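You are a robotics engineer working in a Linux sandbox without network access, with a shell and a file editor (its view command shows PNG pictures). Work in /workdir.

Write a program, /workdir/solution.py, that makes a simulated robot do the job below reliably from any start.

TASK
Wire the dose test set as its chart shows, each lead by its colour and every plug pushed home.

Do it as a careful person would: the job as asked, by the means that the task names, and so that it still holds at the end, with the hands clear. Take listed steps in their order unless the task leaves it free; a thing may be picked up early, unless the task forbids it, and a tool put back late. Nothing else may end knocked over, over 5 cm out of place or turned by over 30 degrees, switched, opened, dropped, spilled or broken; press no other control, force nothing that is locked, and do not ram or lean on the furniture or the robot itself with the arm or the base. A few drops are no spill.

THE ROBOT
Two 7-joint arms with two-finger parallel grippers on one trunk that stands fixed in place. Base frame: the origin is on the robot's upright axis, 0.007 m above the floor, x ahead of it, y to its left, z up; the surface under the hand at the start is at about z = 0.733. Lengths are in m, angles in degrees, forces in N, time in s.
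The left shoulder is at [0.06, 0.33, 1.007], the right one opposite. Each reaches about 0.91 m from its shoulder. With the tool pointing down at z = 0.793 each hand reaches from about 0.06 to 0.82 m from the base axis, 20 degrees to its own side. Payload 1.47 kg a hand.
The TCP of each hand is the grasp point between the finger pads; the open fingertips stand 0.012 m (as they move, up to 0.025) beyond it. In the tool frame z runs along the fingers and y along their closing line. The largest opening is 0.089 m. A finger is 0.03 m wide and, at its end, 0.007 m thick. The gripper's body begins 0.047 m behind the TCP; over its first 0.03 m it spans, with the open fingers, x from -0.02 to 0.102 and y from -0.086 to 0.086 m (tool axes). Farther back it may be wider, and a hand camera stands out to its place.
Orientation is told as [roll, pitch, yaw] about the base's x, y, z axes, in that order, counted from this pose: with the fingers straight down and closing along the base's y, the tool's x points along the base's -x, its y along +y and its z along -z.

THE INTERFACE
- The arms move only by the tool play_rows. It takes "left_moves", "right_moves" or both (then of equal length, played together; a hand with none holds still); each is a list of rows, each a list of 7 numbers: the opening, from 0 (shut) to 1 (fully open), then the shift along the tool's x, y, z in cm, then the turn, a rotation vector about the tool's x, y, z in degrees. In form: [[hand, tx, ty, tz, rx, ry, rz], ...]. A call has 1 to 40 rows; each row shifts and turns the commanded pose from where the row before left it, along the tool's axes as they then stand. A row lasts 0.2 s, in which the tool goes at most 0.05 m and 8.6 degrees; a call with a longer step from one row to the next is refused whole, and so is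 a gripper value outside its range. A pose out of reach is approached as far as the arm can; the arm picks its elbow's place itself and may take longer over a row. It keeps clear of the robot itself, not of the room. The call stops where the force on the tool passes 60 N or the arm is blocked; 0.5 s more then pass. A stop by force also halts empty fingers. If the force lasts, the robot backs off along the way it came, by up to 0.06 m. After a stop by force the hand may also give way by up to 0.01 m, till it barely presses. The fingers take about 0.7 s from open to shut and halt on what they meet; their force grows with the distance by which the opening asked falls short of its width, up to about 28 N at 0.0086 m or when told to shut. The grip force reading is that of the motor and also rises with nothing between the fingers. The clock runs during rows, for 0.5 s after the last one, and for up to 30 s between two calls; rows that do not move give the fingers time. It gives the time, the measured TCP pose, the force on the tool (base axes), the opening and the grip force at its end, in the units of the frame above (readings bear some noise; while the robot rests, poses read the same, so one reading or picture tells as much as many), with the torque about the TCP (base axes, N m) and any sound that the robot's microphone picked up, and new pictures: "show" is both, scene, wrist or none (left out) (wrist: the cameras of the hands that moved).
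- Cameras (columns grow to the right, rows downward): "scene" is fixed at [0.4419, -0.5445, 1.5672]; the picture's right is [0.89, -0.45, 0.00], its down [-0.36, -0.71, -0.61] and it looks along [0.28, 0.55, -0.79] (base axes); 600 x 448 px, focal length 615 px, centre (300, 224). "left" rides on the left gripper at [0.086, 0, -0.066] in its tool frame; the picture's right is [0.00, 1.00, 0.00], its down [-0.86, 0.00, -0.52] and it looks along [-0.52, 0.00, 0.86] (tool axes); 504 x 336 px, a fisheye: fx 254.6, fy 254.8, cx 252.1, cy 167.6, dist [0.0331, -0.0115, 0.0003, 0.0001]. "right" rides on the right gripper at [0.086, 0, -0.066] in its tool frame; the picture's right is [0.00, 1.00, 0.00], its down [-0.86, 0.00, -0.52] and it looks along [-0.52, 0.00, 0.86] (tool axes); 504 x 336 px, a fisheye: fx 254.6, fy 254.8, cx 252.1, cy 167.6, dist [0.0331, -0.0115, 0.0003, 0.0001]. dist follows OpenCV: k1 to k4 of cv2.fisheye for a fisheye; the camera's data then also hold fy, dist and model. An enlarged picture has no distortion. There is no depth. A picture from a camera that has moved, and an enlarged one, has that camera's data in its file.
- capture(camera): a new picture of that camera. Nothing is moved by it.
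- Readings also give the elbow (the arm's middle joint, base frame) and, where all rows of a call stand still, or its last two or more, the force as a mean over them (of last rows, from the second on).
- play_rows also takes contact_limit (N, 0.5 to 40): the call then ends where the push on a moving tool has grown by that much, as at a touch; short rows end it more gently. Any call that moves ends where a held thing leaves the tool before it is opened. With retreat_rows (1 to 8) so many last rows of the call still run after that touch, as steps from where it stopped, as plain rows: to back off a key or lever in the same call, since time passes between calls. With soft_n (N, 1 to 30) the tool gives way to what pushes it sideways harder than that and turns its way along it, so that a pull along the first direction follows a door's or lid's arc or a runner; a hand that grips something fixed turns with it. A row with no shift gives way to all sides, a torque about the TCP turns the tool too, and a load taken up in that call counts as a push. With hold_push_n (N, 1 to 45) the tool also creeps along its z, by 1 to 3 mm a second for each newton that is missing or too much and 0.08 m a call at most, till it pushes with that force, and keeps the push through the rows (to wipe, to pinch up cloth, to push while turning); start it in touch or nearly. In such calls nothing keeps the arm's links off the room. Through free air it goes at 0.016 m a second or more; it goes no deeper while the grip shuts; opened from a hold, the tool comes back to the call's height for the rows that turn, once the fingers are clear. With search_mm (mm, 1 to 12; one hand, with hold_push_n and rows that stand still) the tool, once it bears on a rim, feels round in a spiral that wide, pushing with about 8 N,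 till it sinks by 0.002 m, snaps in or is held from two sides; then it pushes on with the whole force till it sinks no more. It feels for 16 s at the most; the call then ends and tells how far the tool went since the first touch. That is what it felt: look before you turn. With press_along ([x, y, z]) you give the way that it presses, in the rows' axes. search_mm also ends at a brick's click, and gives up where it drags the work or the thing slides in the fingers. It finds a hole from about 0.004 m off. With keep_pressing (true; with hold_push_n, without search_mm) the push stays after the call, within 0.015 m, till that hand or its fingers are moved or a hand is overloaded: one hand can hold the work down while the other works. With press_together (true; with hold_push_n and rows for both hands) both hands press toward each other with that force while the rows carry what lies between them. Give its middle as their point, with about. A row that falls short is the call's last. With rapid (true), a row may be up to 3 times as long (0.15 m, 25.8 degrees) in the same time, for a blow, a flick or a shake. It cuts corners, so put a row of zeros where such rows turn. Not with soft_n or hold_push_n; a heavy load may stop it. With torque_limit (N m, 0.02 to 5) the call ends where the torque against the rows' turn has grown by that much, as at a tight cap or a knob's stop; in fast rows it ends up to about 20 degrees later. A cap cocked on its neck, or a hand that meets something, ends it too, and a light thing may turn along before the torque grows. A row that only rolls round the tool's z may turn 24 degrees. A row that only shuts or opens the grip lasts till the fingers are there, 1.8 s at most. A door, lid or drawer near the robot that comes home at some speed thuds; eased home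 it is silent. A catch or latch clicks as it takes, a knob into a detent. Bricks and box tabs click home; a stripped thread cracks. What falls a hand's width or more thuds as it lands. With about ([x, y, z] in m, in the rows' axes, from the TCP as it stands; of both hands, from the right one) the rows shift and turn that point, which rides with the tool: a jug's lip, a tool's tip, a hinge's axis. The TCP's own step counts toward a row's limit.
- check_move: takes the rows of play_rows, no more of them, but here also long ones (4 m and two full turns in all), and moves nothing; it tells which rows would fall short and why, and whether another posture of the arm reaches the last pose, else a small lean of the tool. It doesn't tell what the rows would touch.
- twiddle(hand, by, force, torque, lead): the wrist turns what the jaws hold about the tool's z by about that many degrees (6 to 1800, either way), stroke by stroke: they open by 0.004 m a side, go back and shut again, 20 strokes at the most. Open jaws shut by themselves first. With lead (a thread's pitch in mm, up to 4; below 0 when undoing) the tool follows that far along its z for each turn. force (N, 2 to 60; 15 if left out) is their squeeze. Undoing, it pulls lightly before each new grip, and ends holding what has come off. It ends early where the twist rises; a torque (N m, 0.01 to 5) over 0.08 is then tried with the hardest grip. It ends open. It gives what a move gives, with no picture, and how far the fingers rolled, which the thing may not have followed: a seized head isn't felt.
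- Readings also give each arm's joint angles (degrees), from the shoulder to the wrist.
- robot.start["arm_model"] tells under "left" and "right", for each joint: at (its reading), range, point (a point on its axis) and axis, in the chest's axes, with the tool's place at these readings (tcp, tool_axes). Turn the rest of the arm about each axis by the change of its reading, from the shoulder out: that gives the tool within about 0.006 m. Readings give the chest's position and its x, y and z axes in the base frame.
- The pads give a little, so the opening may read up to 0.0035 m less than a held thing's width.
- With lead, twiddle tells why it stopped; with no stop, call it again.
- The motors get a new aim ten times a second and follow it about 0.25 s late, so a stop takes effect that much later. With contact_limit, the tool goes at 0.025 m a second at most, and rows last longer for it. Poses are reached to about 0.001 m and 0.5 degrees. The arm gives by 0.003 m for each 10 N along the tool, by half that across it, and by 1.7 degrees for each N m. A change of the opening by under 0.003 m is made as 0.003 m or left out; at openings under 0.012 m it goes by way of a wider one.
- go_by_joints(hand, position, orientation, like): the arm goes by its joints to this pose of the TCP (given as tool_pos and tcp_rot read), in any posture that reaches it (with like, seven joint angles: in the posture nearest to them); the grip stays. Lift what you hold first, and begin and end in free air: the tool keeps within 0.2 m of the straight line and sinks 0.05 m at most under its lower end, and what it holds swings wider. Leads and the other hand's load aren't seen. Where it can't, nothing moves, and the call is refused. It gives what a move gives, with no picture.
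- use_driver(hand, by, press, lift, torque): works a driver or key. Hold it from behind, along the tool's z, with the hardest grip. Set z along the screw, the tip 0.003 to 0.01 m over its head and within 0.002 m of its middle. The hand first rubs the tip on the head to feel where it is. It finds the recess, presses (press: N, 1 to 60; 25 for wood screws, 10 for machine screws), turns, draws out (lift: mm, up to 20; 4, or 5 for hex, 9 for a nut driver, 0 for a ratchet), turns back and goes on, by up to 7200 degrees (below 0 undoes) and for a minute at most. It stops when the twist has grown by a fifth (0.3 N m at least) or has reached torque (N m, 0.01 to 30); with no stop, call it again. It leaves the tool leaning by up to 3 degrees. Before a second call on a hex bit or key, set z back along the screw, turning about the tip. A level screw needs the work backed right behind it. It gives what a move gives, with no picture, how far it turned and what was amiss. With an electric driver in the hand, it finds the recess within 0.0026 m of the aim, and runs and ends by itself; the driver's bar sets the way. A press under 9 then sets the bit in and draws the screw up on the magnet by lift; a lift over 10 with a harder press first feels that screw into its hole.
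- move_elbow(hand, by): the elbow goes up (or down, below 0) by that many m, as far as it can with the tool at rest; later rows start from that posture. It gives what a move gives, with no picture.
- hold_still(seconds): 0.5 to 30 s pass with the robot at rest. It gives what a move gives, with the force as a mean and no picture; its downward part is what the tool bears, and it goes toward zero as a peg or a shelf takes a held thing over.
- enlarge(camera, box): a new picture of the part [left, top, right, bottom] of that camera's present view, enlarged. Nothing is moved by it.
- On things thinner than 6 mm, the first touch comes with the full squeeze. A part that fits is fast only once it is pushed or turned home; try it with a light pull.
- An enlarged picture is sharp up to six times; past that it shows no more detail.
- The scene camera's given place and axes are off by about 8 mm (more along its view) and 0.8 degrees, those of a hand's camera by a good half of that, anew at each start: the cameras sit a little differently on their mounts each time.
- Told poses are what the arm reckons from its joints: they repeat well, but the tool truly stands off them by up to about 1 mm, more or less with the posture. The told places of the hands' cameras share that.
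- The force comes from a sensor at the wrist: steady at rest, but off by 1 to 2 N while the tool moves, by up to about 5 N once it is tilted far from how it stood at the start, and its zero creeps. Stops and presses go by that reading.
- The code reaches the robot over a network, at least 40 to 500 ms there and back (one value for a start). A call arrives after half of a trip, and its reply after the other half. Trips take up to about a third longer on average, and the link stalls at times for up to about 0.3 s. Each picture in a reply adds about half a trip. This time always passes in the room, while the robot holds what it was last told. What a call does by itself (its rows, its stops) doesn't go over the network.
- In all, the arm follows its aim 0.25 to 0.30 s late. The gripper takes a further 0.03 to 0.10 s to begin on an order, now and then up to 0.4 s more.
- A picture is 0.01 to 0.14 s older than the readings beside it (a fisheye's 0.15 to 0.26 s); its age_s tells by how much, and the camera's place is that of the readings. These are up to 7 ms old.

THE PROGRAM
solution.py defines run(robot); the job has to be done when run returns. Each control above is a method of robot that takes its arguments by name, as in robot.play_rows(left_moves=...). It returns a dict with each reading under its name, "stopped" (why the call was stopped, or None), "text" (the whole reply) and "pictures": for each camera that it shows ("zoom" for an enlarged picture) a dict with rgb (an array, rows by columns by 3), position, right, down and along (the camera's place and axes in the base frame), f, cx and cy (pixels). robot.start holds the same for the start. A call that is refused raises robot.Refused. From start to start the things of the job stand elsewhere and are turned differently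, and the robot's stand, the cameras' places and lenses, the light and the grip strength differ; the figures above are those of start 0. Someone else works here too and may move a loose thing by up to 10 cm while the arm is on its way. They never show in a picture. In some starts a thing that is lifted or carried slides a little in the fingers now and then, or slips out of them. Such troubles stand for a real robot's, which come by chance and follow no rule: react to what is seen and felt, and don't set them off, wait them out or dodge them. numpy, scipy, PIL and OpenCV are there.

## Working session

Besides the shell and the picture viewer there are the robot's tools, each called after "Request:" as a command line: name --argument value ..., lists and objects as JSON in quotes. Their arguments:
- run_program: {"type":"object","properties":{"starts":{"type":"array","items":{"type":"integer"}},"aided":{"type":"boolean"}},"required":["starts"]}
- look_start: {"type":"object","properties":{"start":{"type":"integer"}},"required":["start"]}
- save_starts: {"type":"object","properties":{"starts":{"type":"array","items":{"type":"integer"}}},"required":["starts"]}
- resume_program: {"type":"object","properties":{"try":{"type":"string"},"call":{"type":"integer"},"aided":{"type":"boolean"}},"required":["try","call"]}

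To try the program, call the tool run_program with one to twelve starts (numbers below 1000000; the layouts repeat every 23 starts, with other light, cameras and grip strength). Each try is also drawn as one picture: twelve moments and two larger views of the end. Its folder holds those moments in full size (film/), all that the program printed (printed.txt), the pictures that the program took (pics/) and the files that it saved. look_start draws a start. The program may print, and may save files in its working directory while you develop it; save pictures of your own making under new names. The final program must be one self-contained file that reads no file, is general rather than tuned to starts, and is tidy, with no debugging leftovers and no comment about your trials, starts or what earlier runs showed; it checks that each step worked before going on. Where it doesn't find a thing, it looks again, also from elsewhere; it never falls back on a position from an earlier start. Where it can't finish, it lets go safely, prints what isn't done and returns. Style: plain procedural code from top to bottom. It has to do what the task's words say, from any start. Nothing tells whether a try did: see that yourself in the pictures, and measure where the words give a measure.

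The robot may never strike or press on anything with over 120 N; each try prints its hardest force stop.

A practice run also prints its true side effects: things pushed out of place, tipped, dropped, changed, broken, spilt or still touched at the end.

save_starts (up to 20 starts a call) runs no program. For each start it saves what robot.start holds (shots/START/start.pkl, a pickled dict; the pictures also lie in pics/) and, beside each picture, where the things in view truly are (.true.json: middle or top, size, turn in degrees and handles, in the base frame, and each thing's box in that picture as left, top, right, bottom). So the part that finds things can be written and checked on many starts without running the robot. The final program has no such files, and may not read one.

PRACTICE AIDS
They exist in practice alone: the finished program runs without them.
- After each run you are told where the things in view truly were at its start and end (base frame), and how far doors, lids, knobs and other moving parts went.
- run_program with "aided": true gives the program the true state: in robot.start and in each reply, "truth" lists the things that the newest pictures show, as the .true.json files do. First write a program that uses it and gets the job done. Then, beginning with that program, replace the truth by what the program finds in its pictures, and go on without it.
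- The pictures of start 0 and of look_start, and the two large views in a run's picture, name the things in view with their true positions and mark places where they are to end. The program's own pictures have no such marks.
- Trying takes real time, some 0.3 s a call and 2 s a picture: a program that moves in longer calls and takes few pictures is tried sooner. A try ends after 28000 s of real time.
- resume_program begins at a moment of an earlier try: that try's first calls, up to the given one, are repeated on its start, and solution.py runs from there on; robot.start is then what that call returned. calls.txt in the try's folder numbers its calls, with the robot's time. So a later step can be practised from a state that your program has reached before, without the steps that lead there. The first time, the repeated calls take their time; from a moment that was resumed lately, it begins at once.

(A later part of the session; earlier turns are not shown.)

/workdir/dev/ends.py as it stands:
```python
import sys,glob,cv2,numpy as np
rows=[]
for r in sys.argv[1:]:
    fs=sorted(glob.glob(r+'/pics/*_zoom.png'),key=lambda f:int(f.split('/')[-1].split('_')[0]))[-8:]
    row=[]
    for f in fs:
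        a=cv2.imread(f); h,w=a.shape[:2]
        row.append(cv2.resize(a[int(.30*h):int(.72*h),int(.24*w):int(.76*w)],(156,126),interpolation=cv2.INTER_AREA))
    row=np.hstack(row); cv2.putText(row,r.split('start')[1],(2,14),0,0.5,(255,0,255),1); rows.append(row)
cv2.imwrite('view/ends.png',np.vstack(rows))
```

View /workdir/view/ends.png

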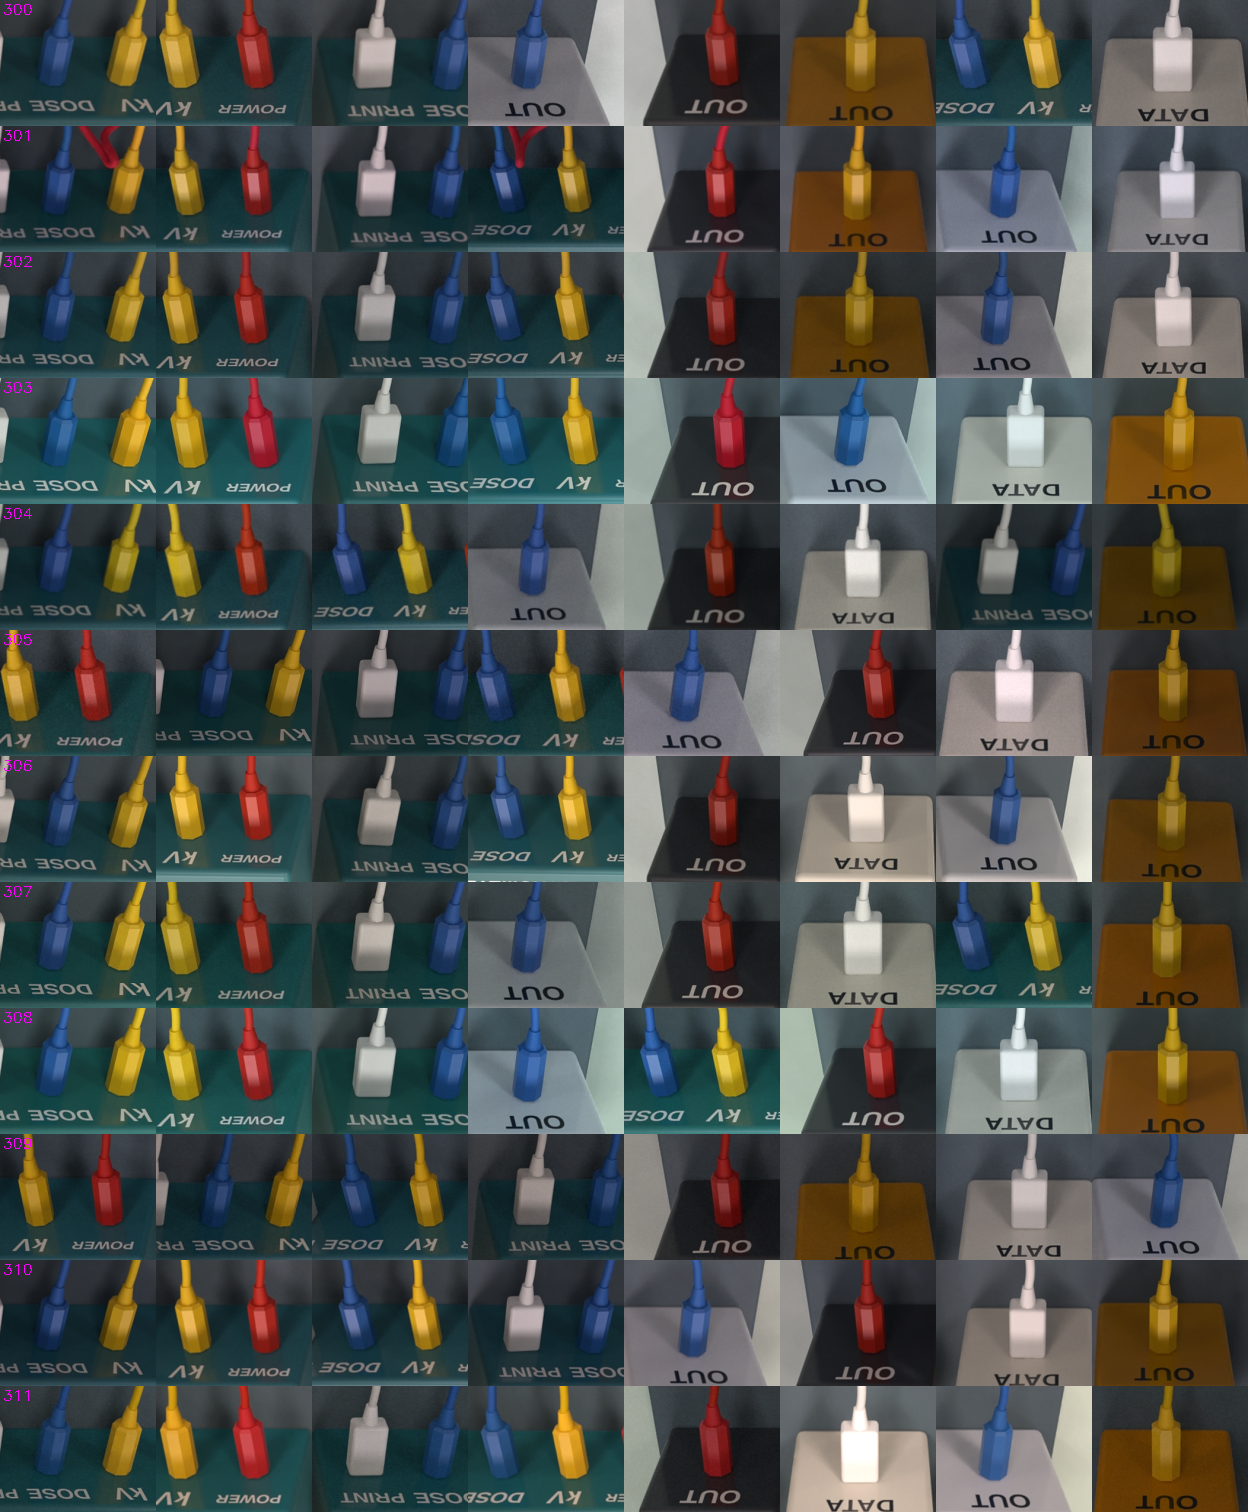

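Request:
run_program --starts '[312,313,314,315,316,317,318,319,320,321,322]'

```text
start 312: the program ran to its end; ended at 1137 s after 643 calls; force stops 0; side effects: none; picture: runs/032_start312/film.png
truly, at the start (base frame, m): blue test lead middle [0.604, -0.011, 0.742]; blue plug middle [0.66, 0.18, 0.746], turned -54.0 degrees; blue plug middle [0.632, -0.213, 0.746], turned -178.0 degrees; red test lead middle [0.559, 0.002, 0.742]; red plug middle [0.55, 0.191, 0.746], turned 9.0 degrees; red plug middle [0.584, -0.178, 0.746], turned -151.0 degrees; white test lead middle [0.534, 0.003, 0.742]; white plug middle [0.528, 0.203, 0.745], turned 2.0 degrees; white plug middle [0.554, -0.186, 0.745], turned -158.0 degrees; yellow test lead middle [0.499, 0.009, 0.742]; yellow plug middle [0.484, 0.204, 0.746], turned 6.0 degrees; yellow plug middle [0.478, -0.194, 0.746], turned -178.0 degrees
truly, at the end (base frame, m): blue test lead middle [0.603, 0.074, 0.759]; blue plug middle [0.684, 0.228, 0.779], turned -89.0 degrees; blue plug middle [0.688, -0.02, 0.779], turned -89.0 degrees; red test lead middle [0.608, -0.068, 0.756]; red plug middle [0.677, 0.051, 0.778], turned -88.0 degrees; red plug middle [0.681, -0.232, 0.779], turned -92.0 degrees; white test lead middle [0.576, 0.019, 0.757]; white plug middle [0.676, 0.134, 0.779], turned -89.0 degrees; white plug middle [0.678, -0.056, 0.778], turned -88.0 degrees; yellow test lead middle [0.577, -0.089, 0.759]; yellow plug middle [0.68, 0.016, 0.779], turned -90.0 degrees; yellow plug middle [0.682, -0.139, 0.779], turned -89.0 degrees; dose test set middle [0.622, -0.003, 0.778], turned -89.0 degrees
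All eight plugs are home.

start 313: the program ran to its end; ended at 1165 s after 545 calls; force stops 0; side effects: none; picture: runs/032_start313/film.png
truly, at the start (base frame, m): blue test lead middle [0.649, 0.054, 0.749]; blue plug middle [0.656, 0.239, 0.753], turned 30.0 degrees; blue plug middle [0.684, -0.116, 0.753], turned -148.0 degrees; red test lead middle [0.587, 0.037, 0.749]; red plug middle [0.598, 0.228, 0.753], turned 17.0 degrees; red plug middle [0.613, -0.135, 0.753], turned -147.0 degrees; white test lead middle [0.572, 0.05, 0.75]; white plug middle [0.563, 0.235, 0.752], turned 17.0 degrees; white plug middle [0.567, -0.135, 0.752], turned -157.0 degrees; yellow test lead middle [0.526, 0.034, 0.749]; yellow plug middle [0.538, 0.23, 0.753], turned 5.0 degrees; yellow plug middle [0.545, -0.155, 0.753], turned -172.0 degrees; dose test set middle [0.637, 0.049, 0.785], turned -90.0 degrees
truly, at the end (base frame, m): blue test lead middle [0.622, 0.125, 0.769]; blue plug middle [0.703, 0.281, 0.786], turned -90.0 degrees; blue plug middle [0.703, 0.031, 0.786], turned -90.0 degrees; red test lead middle [0.624, -0.02, 0.761]; red plug middle [0.692, 0.103, 0.785], turned -91.0 degrees; red plug middle [0.693, -0.183, 0.786], turned -92.0 degrees; white test lead middle [0.591, 0.075, 0.765]; white plug middle [0.693, 0.186, 0.786], turned -90.0 degrees; white plug middle [0.692, -0.006, 0.785], turned -89.0 degrees; yellow test lead middle [0.589, -0.033, 0.766]; yellow plug middle [0.695, 0.067, 0.786], turned -90.0 degrees; yellow plug middle [0.695, -0.089, 0.786], turned -90.0 degrees; dose test set middle [0.636, 0.049, 0.785], turned -90.0 degrees
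All eight plugs are home.

start 314: the program ran to its end; ended at 1170 s after 638 calls; force stops 0; side effects: none; picture: runs/032_start314/film.png
truly, at the start (base frame, m): blue test lead middle [0.551, -0.09, 0.754]; blue plug middle [0.542, 0.115, 0.759], turned -33.0 degrees; blue plug middle [0.556, -0.308, 0.759], turned -162.0 degrees; red test lead middle [0.474, -0.122, 0.754]; red plug middle [0.457, 0.092, 0.759], turned 1.0 degrees; red plug middle [0.526, -0.325, 0.759], turned -161.0 degrees; white test lead middle [0.445, -0.112, 0.754]; white plug middle [0.437, 0.096, 0.758], turned 2.0 degrees; white plug middle [0.466, -0.312, 0.758], turned 176.0 degrees; yellow test lead middle [0.421, -0.112, 0.757]; yellow plug middle [0.385, 0.066, 0.759], turned 52.0 degrees; yellow plug middle [0.397, -0.309, 0.759], turned -145.0 degrees; dose test set middle [0.526, -0.118, 0.792], turned -88.0 degrees
truly, at the end (base frame, m): blue test lead middle [0.493, -0.024, 0.773]; blue plug middle [0.587, 0.127, 0.793], turned -88.0 degrees; blue plug middle [0.596, -0.134, 0.793], turned -88.0 degrees; red test lead middle [0.508, -0.202, 0.772]; red plug middle [0.584, -0.06, 0.793], turned -87.0 degrees; red plug middle [0.594, -0.358, 0.793], turned 49.0 degrees; white test lead middle [0.481, -0.089, 0.77]; white plug middle [0.58, 0.027, 0.793], turned -88.0 degrees; white plug middle [0.587, -0.172, 0.793], turned -88.0 degrees; yellow test lead middle [0.483, -0.195, 0.775]; yellow plug middle [0.587, -0.097, 0.793], turned -88.0 degrees; yellow plug middle [0.593, -0.259, 0.793], turned -88.0 degrees; dose test set middle [0.527, -0.118, 0.792], turned -88.0 degrees
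All eight plugs are home.

start 315: the program ran to its end; ended at 1054 s after 575 calls; force stops 0; side effects: none; picture: runs/032_start315/film.png
truly, at the start (base frame, m): blue test lead middle [0.635, 0.161, 0.741]; blue plug middle [0.638, 0.373, 0.746], turned -35.0 degrees; blue plug middle [0.644, -0.066, 0.746], turned 178.0 degrees; red test lead middle [0.581, 0.154, 0.742]; red plug middle [0.569, 0.329, 0.746], turned 46.0 degrees; red plug middle [0.606, -0.018, 0.746], turned -131.0 degrees; white test lead middle [0.526, 0.162, 0.742]; white plug middle [0.535, 0.377, 0.745], turned 0.0 degrees; white plug middle [0.516, -0.023, 0.746], turned 178.0 degrees; yellow test lead middle [0.496, 0.157, 0.741]; yellow plug middle [0.489, 0.377, 0.746], turned 2.0 degrees; yellow plug middle [0.504, -0.063, 0.746], turned -178.0 degrees
truly, at the end (base frame, m): blue test lead middle [0.594, 0.258, 0.763]; blue plug middle [0.685, 0.407, 0.78], turned 92.0 degrees; blue plug middle [0.694, 0.145, 0.78], turned -88.0 degrees; red test lead middle [0.612, 0.065, 0.761]; red plug middle [0.681, 0.22, 0.78], turned -88.0 degrees; red plug middle [0.691, -0.079, 0.78], turned -89.0 degrees; white test lead middle [0.587, 0.197, 0.76]; white plug middle [0.678, 0.307, 0.78], turned -88.0 degrees; white plug middle [0.685, 0.107, 0.78], turned -86.0 degrees; yellow test lead middle [0.578, 0.083, 0.761]; yellow plug middle [0.685, 0.183, 0.78], turned -88.0 degrees; yellow plug middle [0.69, 0.02, 0.78], turned -88.0 degrees; dose test set middle [0.624, 0.162, 0.779], turned -88.0 degrees
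All eight plugs are home.

start 316: the program ran to its end; ended at 1183 s after 591 calls; force stops 0; side effects: none; picture: runs/032_start316/film.png
truly, at the start (base frame, m): blue test lead middle [0.466, -0.096, 0.758]; blue plug middle [0.547, 0.093, 0.759], turned -38.0 degrees; blue plug middle [0.534, -0.241, 0.759], turned -119.0 degrees; red test lead middle [0.479, -0.065, 0.755]; red plug middle [0.486, 0.143, 0.759], turned 0.0 degrees; red plug middle [0.495, -0.265, 0.759], turned -175.0 degrees; white test lead middle [0.428, -0.082, 0.755]; white plug middle [0.444, 0.115, 0.758], turned -11.0 degrees; white plug middle [0.451, -0.266, 0.758], turned -175.0 degrees; yellow test lead middle [0.386, -0.062, 0.754]; yellow plug middle [0.411, 0.103, 0.759], turned 5.0 degrees; yellow plug middle [0.406, -0.221, 0.759], turned -157.0 degrees; dose test set middle [0.523, -0.06, 0.79], turned -89.0 degrees
truly, at the end (base frame, m): blue test lead middle [0.504, 0.018, 0.771]; blue plug middle [0.583, 0.168, 0.791], turned -87.0 degrees; blue plug middle [0.587, -0.077, 0.791], turned -89.0 degrees; red test lead middle [0.508, -0.124, 0.769]; red plug middle [0.576, -0.007, 0.791], turned -88.0 degrees; red plug middle [0.582, -0.285, 0.791], turned -91.0 degrees; white test lead middle [0.479, -0.045, 0.77]; white plug middle [0.575, 0.075, 0.791], turned -89.0 degrees; white plug middle [0.578, -0.112, 0.79], turned -88.0 degrees; yellow test lead middle [0.476, -0.145, 0.773]; yellow plug middle [0.579, -0.041, 0.791], turned -89.0 degrees; yellow plug middle [0.582, -0.193, 0.791], turned -89.0 degrees; dose test set middle [0.522, -0.06, 0.79], turned -89.0 degrees
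All eight plugs are home.

start 317: the program ran to its end; ended at 1087 s after 620 calls; force stops 0; side effects: none; picture: runs/032_start317/film.png
truly, at the start (base frame, m): blue test lead middle [0.622, -0.005, 0.753]; blue plug middle [0.685, 0.179, 0.757], turned -17.0 degrees; blue plug middle [0.593, -0.176, 0.757], turned 118.0 degrees; red test lead middle [0.594, -0.003, 0.755]; red plug middle [0.641, 0.206, 0.757], turned 0.0 degrees; red plug middle [0.545, -0.213, 0.757], turned 171.0 degrees; white test lead middle [0.546, 0.038, 0.752]; white plug middle [0.613, 0.235, 0.756], turned -41.0 degrees; white plug middle [0.505, -0.173, 0.756], turned 177.0 degrees; yellow test lead middle [0.469, 0.048, 0.752]; yellow plug middle [0.529, 0.226, 0.757], turned -20.0 degrees; yellow plug middle [0.451, -0.141, 0.757], turned -154.0 degrees; dose test set middle [0.616, -0.003, 0.791], turned -99.0 degrees
truly, at the end (base frame, m): blue test lead middle [0.614, 0.12, 0.769]; blue plug middle [0.724, 0.227, 0.792], turned -99.0 degrees; blue plug middle [0.681, -0.033, 0.792], turned -100.0 degrees; red test lead middle [0.578, -0.087, 0.769]; red plug middle [0.683, 0.043, 0.791], turned -98.0 degrees; red plug middle [0.634, -0.253, 0.791], turned -99.0 degrees; white test lead middle [0.576, 0.047, 0.768]; white plug middle [0.697, 0.13, 0.792], turned -99.0 degrees; white plug middle [0.664, -0.068, 0.791], turned -100.0 degrees; yellow test lead middle [0.558, -0.06, 0.771]; yellow plug middle [0.679, 0.006, 0.792], turned -99.0 degrees; yellow plug middle [0.652, -0.155, 0.792], turned -99.0 degrees; dose test set middle [0.615, -0.003, 0.791], turned -99.0 degrees
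All eight plugs are home.

start 318: the program ran to its end; ended at 1052 s after 595 calls; force stops 0; side effects: none; picture: runs/032_start318/film.png
truly, at the start (base frame, m): blue test lead middle [0.61, -0.041, 0.747]; blue plug middle [0.645, 0.169, 0.752], turned 3.0 degrees; blue plug middle [0.601, -0.238, 0.752], turned -151.0 degrees; red test lead middle [0.546, -0.033, 0.747]; red plug middle [0.577, 0.184, 0.752], turned -6.0 degrees; red plug middle [0.533, -0.252, 0.752], turned 174.0 degrees; white test lead middle [0.499, -0.053, 0.747]; white plug middle [0.529, 0.144, 0.751], turned 12.0 degrees; white plug middle [0.509, -0.247, 0.751], turned -158.0 degrees; yellow test lead middle [0.459, -0.012, 0.748]; yellow plug middle [0.467, 0.187, 0.752], turned -38.0 degrees; yellow plug middle [0.419, -0.223, 0.752], turned 175.0 degrees
truly, at the end (base frame, m): blue test lead middle [0.572, 0.06, 0.764]; blue plug middle [0.684, 0.199, 0.786], turned -96.0 degrees; blue plug middle [0.657, -0.063, 0.786], turned -96.0 degrees; red test lead middle [0.559, -0.119, 0.764]; red plug middle [0.654, 0.013, 0.786], turned -95.0 degrees; red plug middle [0.624, -0.286, 0.786], turned -96.0 degrees; white test lead middle [0.547, 0.004, 0.763]; white plug middle [0.663, 0.101, 0.786], turned -96.0 degrees; white plug middle [0.643, -0.1, 0.786], turned -96.0 degrees; yellow test lead middle [0.556, -0.091, 0.772]; yellow plug middle [0.653, -0.025, 0.787], turned -96.0 degrees; yellow plug middle [0.636, -0.187, 0.787], turned 84.0 degrees; dose test set middle [0.59, -0.037, 0.786], turned -96.0 degrees
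All eight plugs are home.

start 319: the program ran to its end; ended at 967 s after 552 calls; force stops 0; side effects: none; picture: runs/032_start319/film.png
truly, at the start (base frame, m): blue test lead middle [0.602, 0.003, 0.757]; blue plug middle [0.643, 0.197, 0.762], turned -44.0 degrees; blue plug middle [0.64, -0.185, 0.762], turned 175.0 degrees; red test lead middle [0.571, 0.01, 0.758]; red plug middle [0.571, 0.211, 0.762], turned -10.0 degrees; red plug middle [0.582, -0.179, 0.762], turned 163.0 degrees; white test lead middle [0.515, -0.023, 0.757]; white plug middle [0.506, 0.176, 0.761], turned 18.0 degrees; white plug middle [0.551, -0.209, 0.761], turned -162.0 degrees; yellow test lead middle [0.463, 0.003, 0.758]; yellow plug middle [0.478, 0.204, 0.762], turned -3.0 degrees; yellow plug middle [0.492, -0.167, 0.762], turned 153.0 degrees; dose test set middle [0.613, -0.009, 0.795], turned -88.0 degrees
truly, at the end (base frame, m): blue test lead middle [0.593, 0.076, 0.78]; blue plug middle [0.671, 0.233, 0.796], turned -88.0 degrees; blue plug middle [0.681, -0.025, 0.796], turned -88.0 degrees; red test lead middle [0.6, -0.081, 0.774]; red plug middle [0.668, 0.049, 0.795], turned -86.0 degrees; red plug middle [0.679, -0.245, 0.796], turned -90.0 degrees; white test lead middle [0.567, 0.016, 0.773]; white plug middle [0.665, 0.135, 0.796], turned -88.0 degrees; white plug middle [0.672, -0.062, 0.795], turned -88.0 degrees; yellow test lead middle [0.566, -0.086, 0.775]; yellow plug middle [0.672, 0.012, 0.796], turned -88.0 degrees; yellow plug middle [0.678, -0.148, 0.796], turned -87.0 degrees; dose test set middle [0.612, -0.009, 0.795], turned -88.0 degrees
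All eight plugs are home.

start 320: the program ran to its end; ended at 1344 s after 635 calls; force stops 0; side effects: none; picture: runs/032_start320/film.png
truly, at the start (base frame, m): blue test lead middle [0.653, 0.063, 0.743]; blue plug middle [0.668, 0.284, 0.747], turned -4.0 degrees; blue plug middle [0.639, -0.158, 0.747], turned 176.0 degrees; red test lead middle [0.601, 0.053, 0.743]; red plug middle [0.618, 0.253, 0.747], turned 12.0 degrees; red plug middle [0.612, -0.141, 0.747], turned 166.0 degrees; white test lead middle [0.579, 0.08, 0.745]; white plug middle [0.557, 0.261, 0.746], turned 20.0 degrees; white plug middle [0.555, -0.104, 0.746], turned -165.0 degrees; yellow test lead middle [0.513, 0.078, 0.743]; yellow plug middle [0.532, 0.286, 0.747], turned -3.0 degrees; yellow plug middle [0.512, -0.123, 0.747], turned -146.0 degrees; dose test set middle [0.642, 0.064, 0.78], turned -94.0 degrees
truly, at the end (base frame, m): blue test lead middle [0.636, 0.146, 0.764]; blue plug middle [0.726, 0.295, 0.781], turned -94.0 degrees; blue plug middle [0.709, 0.041, 0.781], turned -94.0 degrees; red test lead middle [0.63, -0.006, 0.756]; red plug middle [0.703, 0.115, 0.78], turned -94.0 degrees; red plug middle [0.684, -0.175, 0.78], turned -95.0 degrees; white test lead middle [0.601, 0.093, 0.758]; white plug middle [0.709, 0.2, 0.78], turned -94.0 degrees; white plug middle [0.696, 0.005, 0.78], turned -92.0 degrees; yellow test lead middle [0.606, 0.021, 0.767]; yellow plug middle [0.703, 0.078, 0.781], turned -94.0 degrees; yellow plug middle [0.693, -0.08, 0.781], turned 86.0 degrees; dose test set middle [0.643, 0.064, 0.78], turned -94.0 degrees
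All eight plugs are home.

start 321: the program ran to its end; ended at 1230 s after 626 calls; force stops 0; side effects: none; picture: runs/032_start321/film.png
truly, at the start (base frame, m): blue test lead middle [0.543, -0.149, 0.748]; blue plug middle [0.58, 0.071, 0.75], turned -10.0 degrees; blue plug middle [0.57, -0.358, 0.75], turned -150.0 degrees; red test lead middle [0.522, -0.127, 0.746]; red plug middle [0.498, 0.079, 0.75], turned 4.0 degrees; red plug middle [0.501, -0.332, 0.75], turned -177.0 degrees; white test lead middle [0.437, -0.129, 0.746]; white plug middle [0.454, 0.085, 0.749], turned -15.0 degrees; white plug middle [0.478, -0.334, 0.749], turned -174.0 degrees; yellow test lead middle [0.38, -0.12, 0.744]; yellow plug middle [0.43, 0.085, 0.75], turned -3.0 degrees; yellow plug middle [0.376, -0.327, 0.75], turned -176.0 degrees; dose test set middle [0.544, -0.142, 0.784], turned -94.0 degrees
truly, at the end (base frame, m): blue test lead middle [0.533, -0.055, 0.768]; blue plug middle [0.628, 0.096, 0.785], turned -94.0 degrees; blue plug middle [0.612, -0.165, 0.785], turned -93.0 degrees; red test lead middle [0.526, -0.217, 0.763]; red plug middle [0.606, -0.09, 0.784], turned -92.0 degrees; red plug middle [0.588, -0.387, 0.785], turned -95.0 degrees; white test lead middle [0.501, -0.107, 0.762]; white plug middle [0.611, -0.003, 0.784], turned -94.0 degrees; white plug middle [0.599, -0.202, 0.784], turned -94.0 degrees; yellow test lead middle [0.489, -0.212, 0.764]; yellow plug middle [0.606, -0.127, 0.785], turned -93.0 degrees; yellow plug middle [0.596, -0.289, 0.785], turned -93.0 degrees; dose test set middle [0.544, -0.142, 0.784], turned -94.0 degrees
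All eight plugs are home.

start 322: the program ran to its end; ended at 1182 s after 564 calls; force stops 0; side effects: none; picture: runs/032_start322/film.png
truly, at the start (base frame, m): blue test lead middle [0.61, 0.002, 0.745]; blue plug middle [0.599, 0.196, 0.748], turned -48.0 degrees; blue plug middle [0.644, -0.219, 0.748], turned -174.0 degrees; red test lead middle [0.574, 0.005, 0.744]; red plug middle [0.553, 0.223, 0.748], turned 6.0 degrees; red plug middle [0.596, -0.213, 0.748], turned -174.0 degrees; white test lead middle [0.523, 0.011, 0.744]; white plug middle [0.505, 0.221, 0.747], turned -6.0 degrees; white plug middle [0.561, -0.191, 0.747], turned -171.0 degrees; yellow test lead middle [0.485, -0.001, 0.746]; yellow plug middle [0.451, 0.184, 0.748], turned -25.0 degrees; yellow plug middle [0.532, -0.191, 0.748], turned -131.0 degrees; dose test set middle [0.609, 0.009, 0.782], turned -84.0 degrees
truly, at the end (base frame, m): blue test lead middle [0.578, 0.097, 0.761]; blue plug middle [0.655, 0.259, 0.783], turned -84.0 degrees; blue plug middle [0.68, -0.003, 0.783], turned -85.0 degrees; red test lead middle [0.596, -0.076, 0.761]; red plug middle [0.663, 0.071, 0.783], turned -83.0 degrees; red plug middle [0.692, -0.228, 0.783], turned -25.0 degrees; white test lead middle [0.582, 0.019, 0.761]; white plug middle [0.654, 0.158, 0.783], turned -84.0 degrees; white plug middle [0.673, -0.043, 0.783], turned -81.0 degrees; yellow test lead middle [0.573, -0.073, 0.764]; yellow plug middle [0.669, 0.034, 0.783], turned -85.0 degrees; yellow plug middle [0.685, -0.129, 0.783], turned -84.0 degrees; dose test set middle [0.609, 0.009, 0.782], turned -84.0 degrees
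All eight plugs are home.
```

```bash
cd /workdir && python3 dev/ends.py runs/032* && cmp solution.py runs/032_start322/solution.py && cmp solution.py runs/031_start300/solution.py && echo same; python3 - <<'E'
import glob,json,numpy as np
# how many plugs/sockets were worked on per try: count of low close-up pictures is not logged, so list the number of calls
for r in sorted(glob.glob('runs/03[12]*')):
    L=open(r+'/calls.txt').read().split('\n')
    print(r[-3:],sum('play_rows' in l for l in L),sum('go_by' in l for l in L),sum('capture' in l for l in L),end=' | ')
E
```

```text
same
300 395 0 0 | 301 454 0 0 | 302 435 0 0 | 303 388 0 0 | 304 438 0 0 | 305 419 0 0 | 306 432 0 0 | 307 442 0 0 | 308 405 2 0 | 309 433 1 0 | 310 402 0 0 | 311 384 1 0 | 312 477 0 0 | 313 394 0 0 | 314 468 1 0 | 315 419 1 0 | 316 433 1 0 | 317 458 0 0 | 318 441 0 0 | 319 406 0 0 | 320 454 0 0 | 321 447 0 0 | 322 418 0 0 | 
```

View /workdir/view/ends.png

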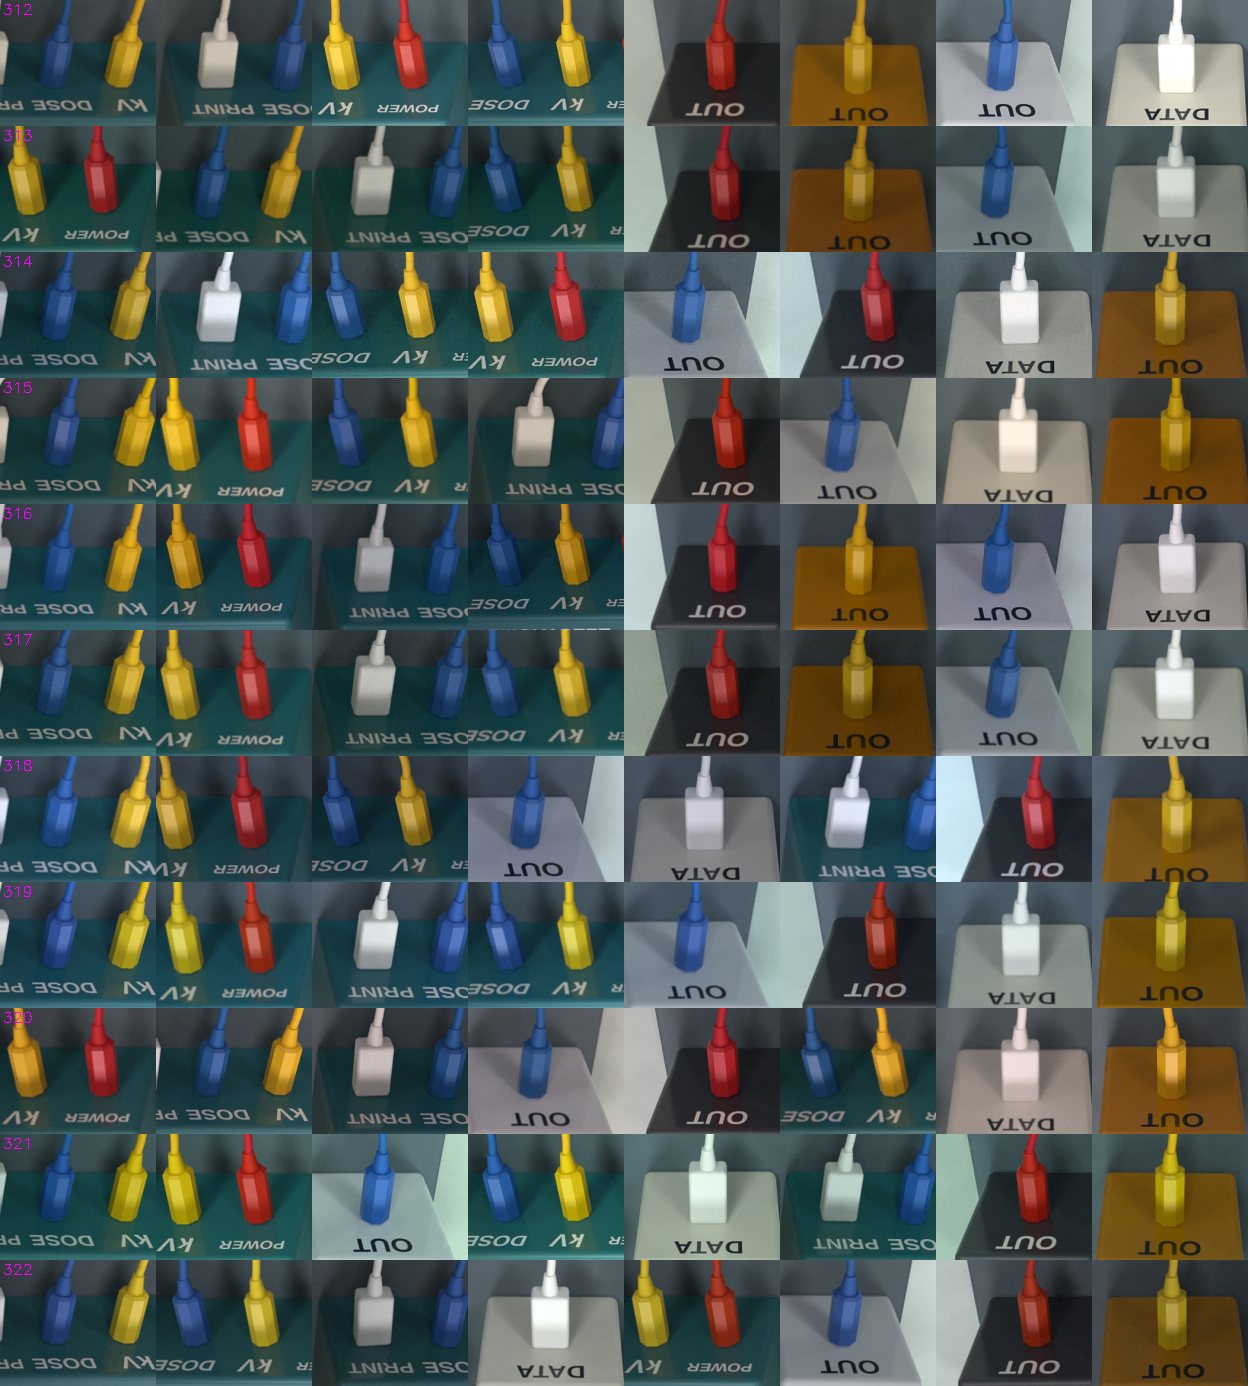

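```bash
cd /workdir && cmp solution.py dev/final_031.py && echo identical && python3 -m py_compile solution.py && wc -l solution.py && grep -nE "open\(|truth|pickle|imwrite|\.save\(|imread" solution.py; sed -n 1,70p solution.py
```

```text
identical
1539 solution.py
"""Wire the dose test set: four leads, eight plugs, each pushed home in its socket.

The set is found in the pictures, and each hand's camera is calibrated on its sockets.
Then, plug by plug: look over the mat, take a plug that the fingers can get at, see how
it sits in the fingers, line it up with its socket and push until it snaps in, while the
other hand holds the set down with its shut fingers (the "foot").

Poses are 4 x 4 matrices; lengths are in m and angles in degrees.
Set frame: origin on the mat below the middle of the box fronts, x into the boxes, z up.
Plug frame: origin in the middle of the body, x along the pin.
"""
from contextlib import suppress

import cv2
import numpy as np
from scipy import ndimage
from scipy.optimize import least_squares
from scipy.spatial import ConvexHull
from scipy.spatial.transform import Rotation

HANDS = {"left": 1, "right": -1}
OTHER = {"left": "right", "right": "left"}

# The wiring of the chart: each socket, its lead's colour and its place along the row.
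# Sizes of the set and its plugs are nominal; their common scale is measured.
SOCKETS = {
    "ion chamber OUT": ("blue", 0.235),
    "printer DATA": ("white", 0.1391),
    "electrometer POWER": ("red", 0.05474),
    "electrometer kV": ("yellow", 0.01824),
    "electrometer DOSE": ("blue", -0.01824),
    "electrometer PRINT": ("white", -0.05474),
    "kV sensor OUT": ("yellow", -0.1391),
    "battery OUT": ("red", -0.235),
}
ORDER = ["electrometer DOSE", "electrometer POWER", "electrometer PRINT", "electrometer kV",
         "ion chamber OUT", "battery OUT", "printer DATA", "kV sensor OUT"]
SOCKET_HEIGHT, LABEL_HEIGHT = 0.0398, 0.061
HOLE = {"blue": (0.0034,), "red": (0.003,), "yellow": (0.002,), "white": (0.0062, 0.0026)}
PIN = {"blue": 0.0287, "red": 0.0082, "yellow": 0.0127, "white": 0.0082}
COLOURS = list(PIN)
TINT = {"blue": (-2.4, 0, 2.4), "red": (1.0, -1.4, 0.4), "yellow": (0, 1.3, -1.3), "white": (0, 0.7, 0.8)}
HALF_LENGTH, SLEEVE_LENGTH, CORD_RADIUS, SKIN = 0.015, 0.009, 0.002, 0.0004
HALF_WIDTH = {"blue": 0.0067, "red": 0.0067, "yellow": 0.0067, "white": 0.0086}
HALF_HEIGHT = {"blue": 0.0067, "red": 0.0067, "yellow": 0.0067, "white": 0.0058}

# Boxes: middle along the row, half width, rough colour of the front and of the top.
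BOXES = [
    (0.235, 0.034, (150, 150, 160), (205, 205, 215)),
    (0.139, 0.034, (155, 150, 145), (210, 205, 200)),
    (0.0, 0.075, (25, 80, 78), (60, 130, 125)),
    (-0.139, 0.034, (140, 80, 25), (170, 115, 55)),
    (-0.235, 0.034, (40, 40, 45), (85, 80, 70)),
]
BOX_HEIGHT, MAT_NEAR, MAT_HALF = 0.073, -0.235, 0.278
MAT_COLOUR, TABLE_COLOUR = (88, 102, 110), (185, 200, 190)
ROUGH_MAT_Z = 0.747

PLUG_RATING, EDGE_RATING = 0.55, 0.62
MAP_PITCH, LYING_HEIGHT = 0.001, 0.007
MAP_AXES = np.arange(-0.32, 0.006, MAP_PITCH), np.arange(-0.36, 0.36, MAP_PITCH)

SHOULDER, WRIST_REACH, WRIST_BEHIND, WRIST_OFFSET = (0.06, 0.33, 1.007), 0.64, 0.247, 0.076
FULL_OPENING, FINGER_REACH, FINGER_HALF, FINGER_THICKNESS = 0.089, 0.025, 0.015, 0.007
OPEN_TIP, SHUT_TIP = (0.0141, 0.0499, 0.012), (0, 0, FINGER_REACH)
CARRY_HEIGHT, HOVER_HEIGHT, CLEAR_HEIGHT, SURVEY_HEIGHT, SURVEY_BACK = 0.075, 0.14, 0.21, 0.315, 0.174
PUSHES, ROCK_AFTER = (8, 13, 18, 23, 28, 33, 38, 44), (23, 33)
HOLD, MOST_GIVE = np.array([11.0, 0, 36]), 0.032
BLOCKED, HOME_GAP = 2.5, 0.0025
# The hand's outline from a fingertip backward: half size in x, y beyond the pad, z (tool axes).
```

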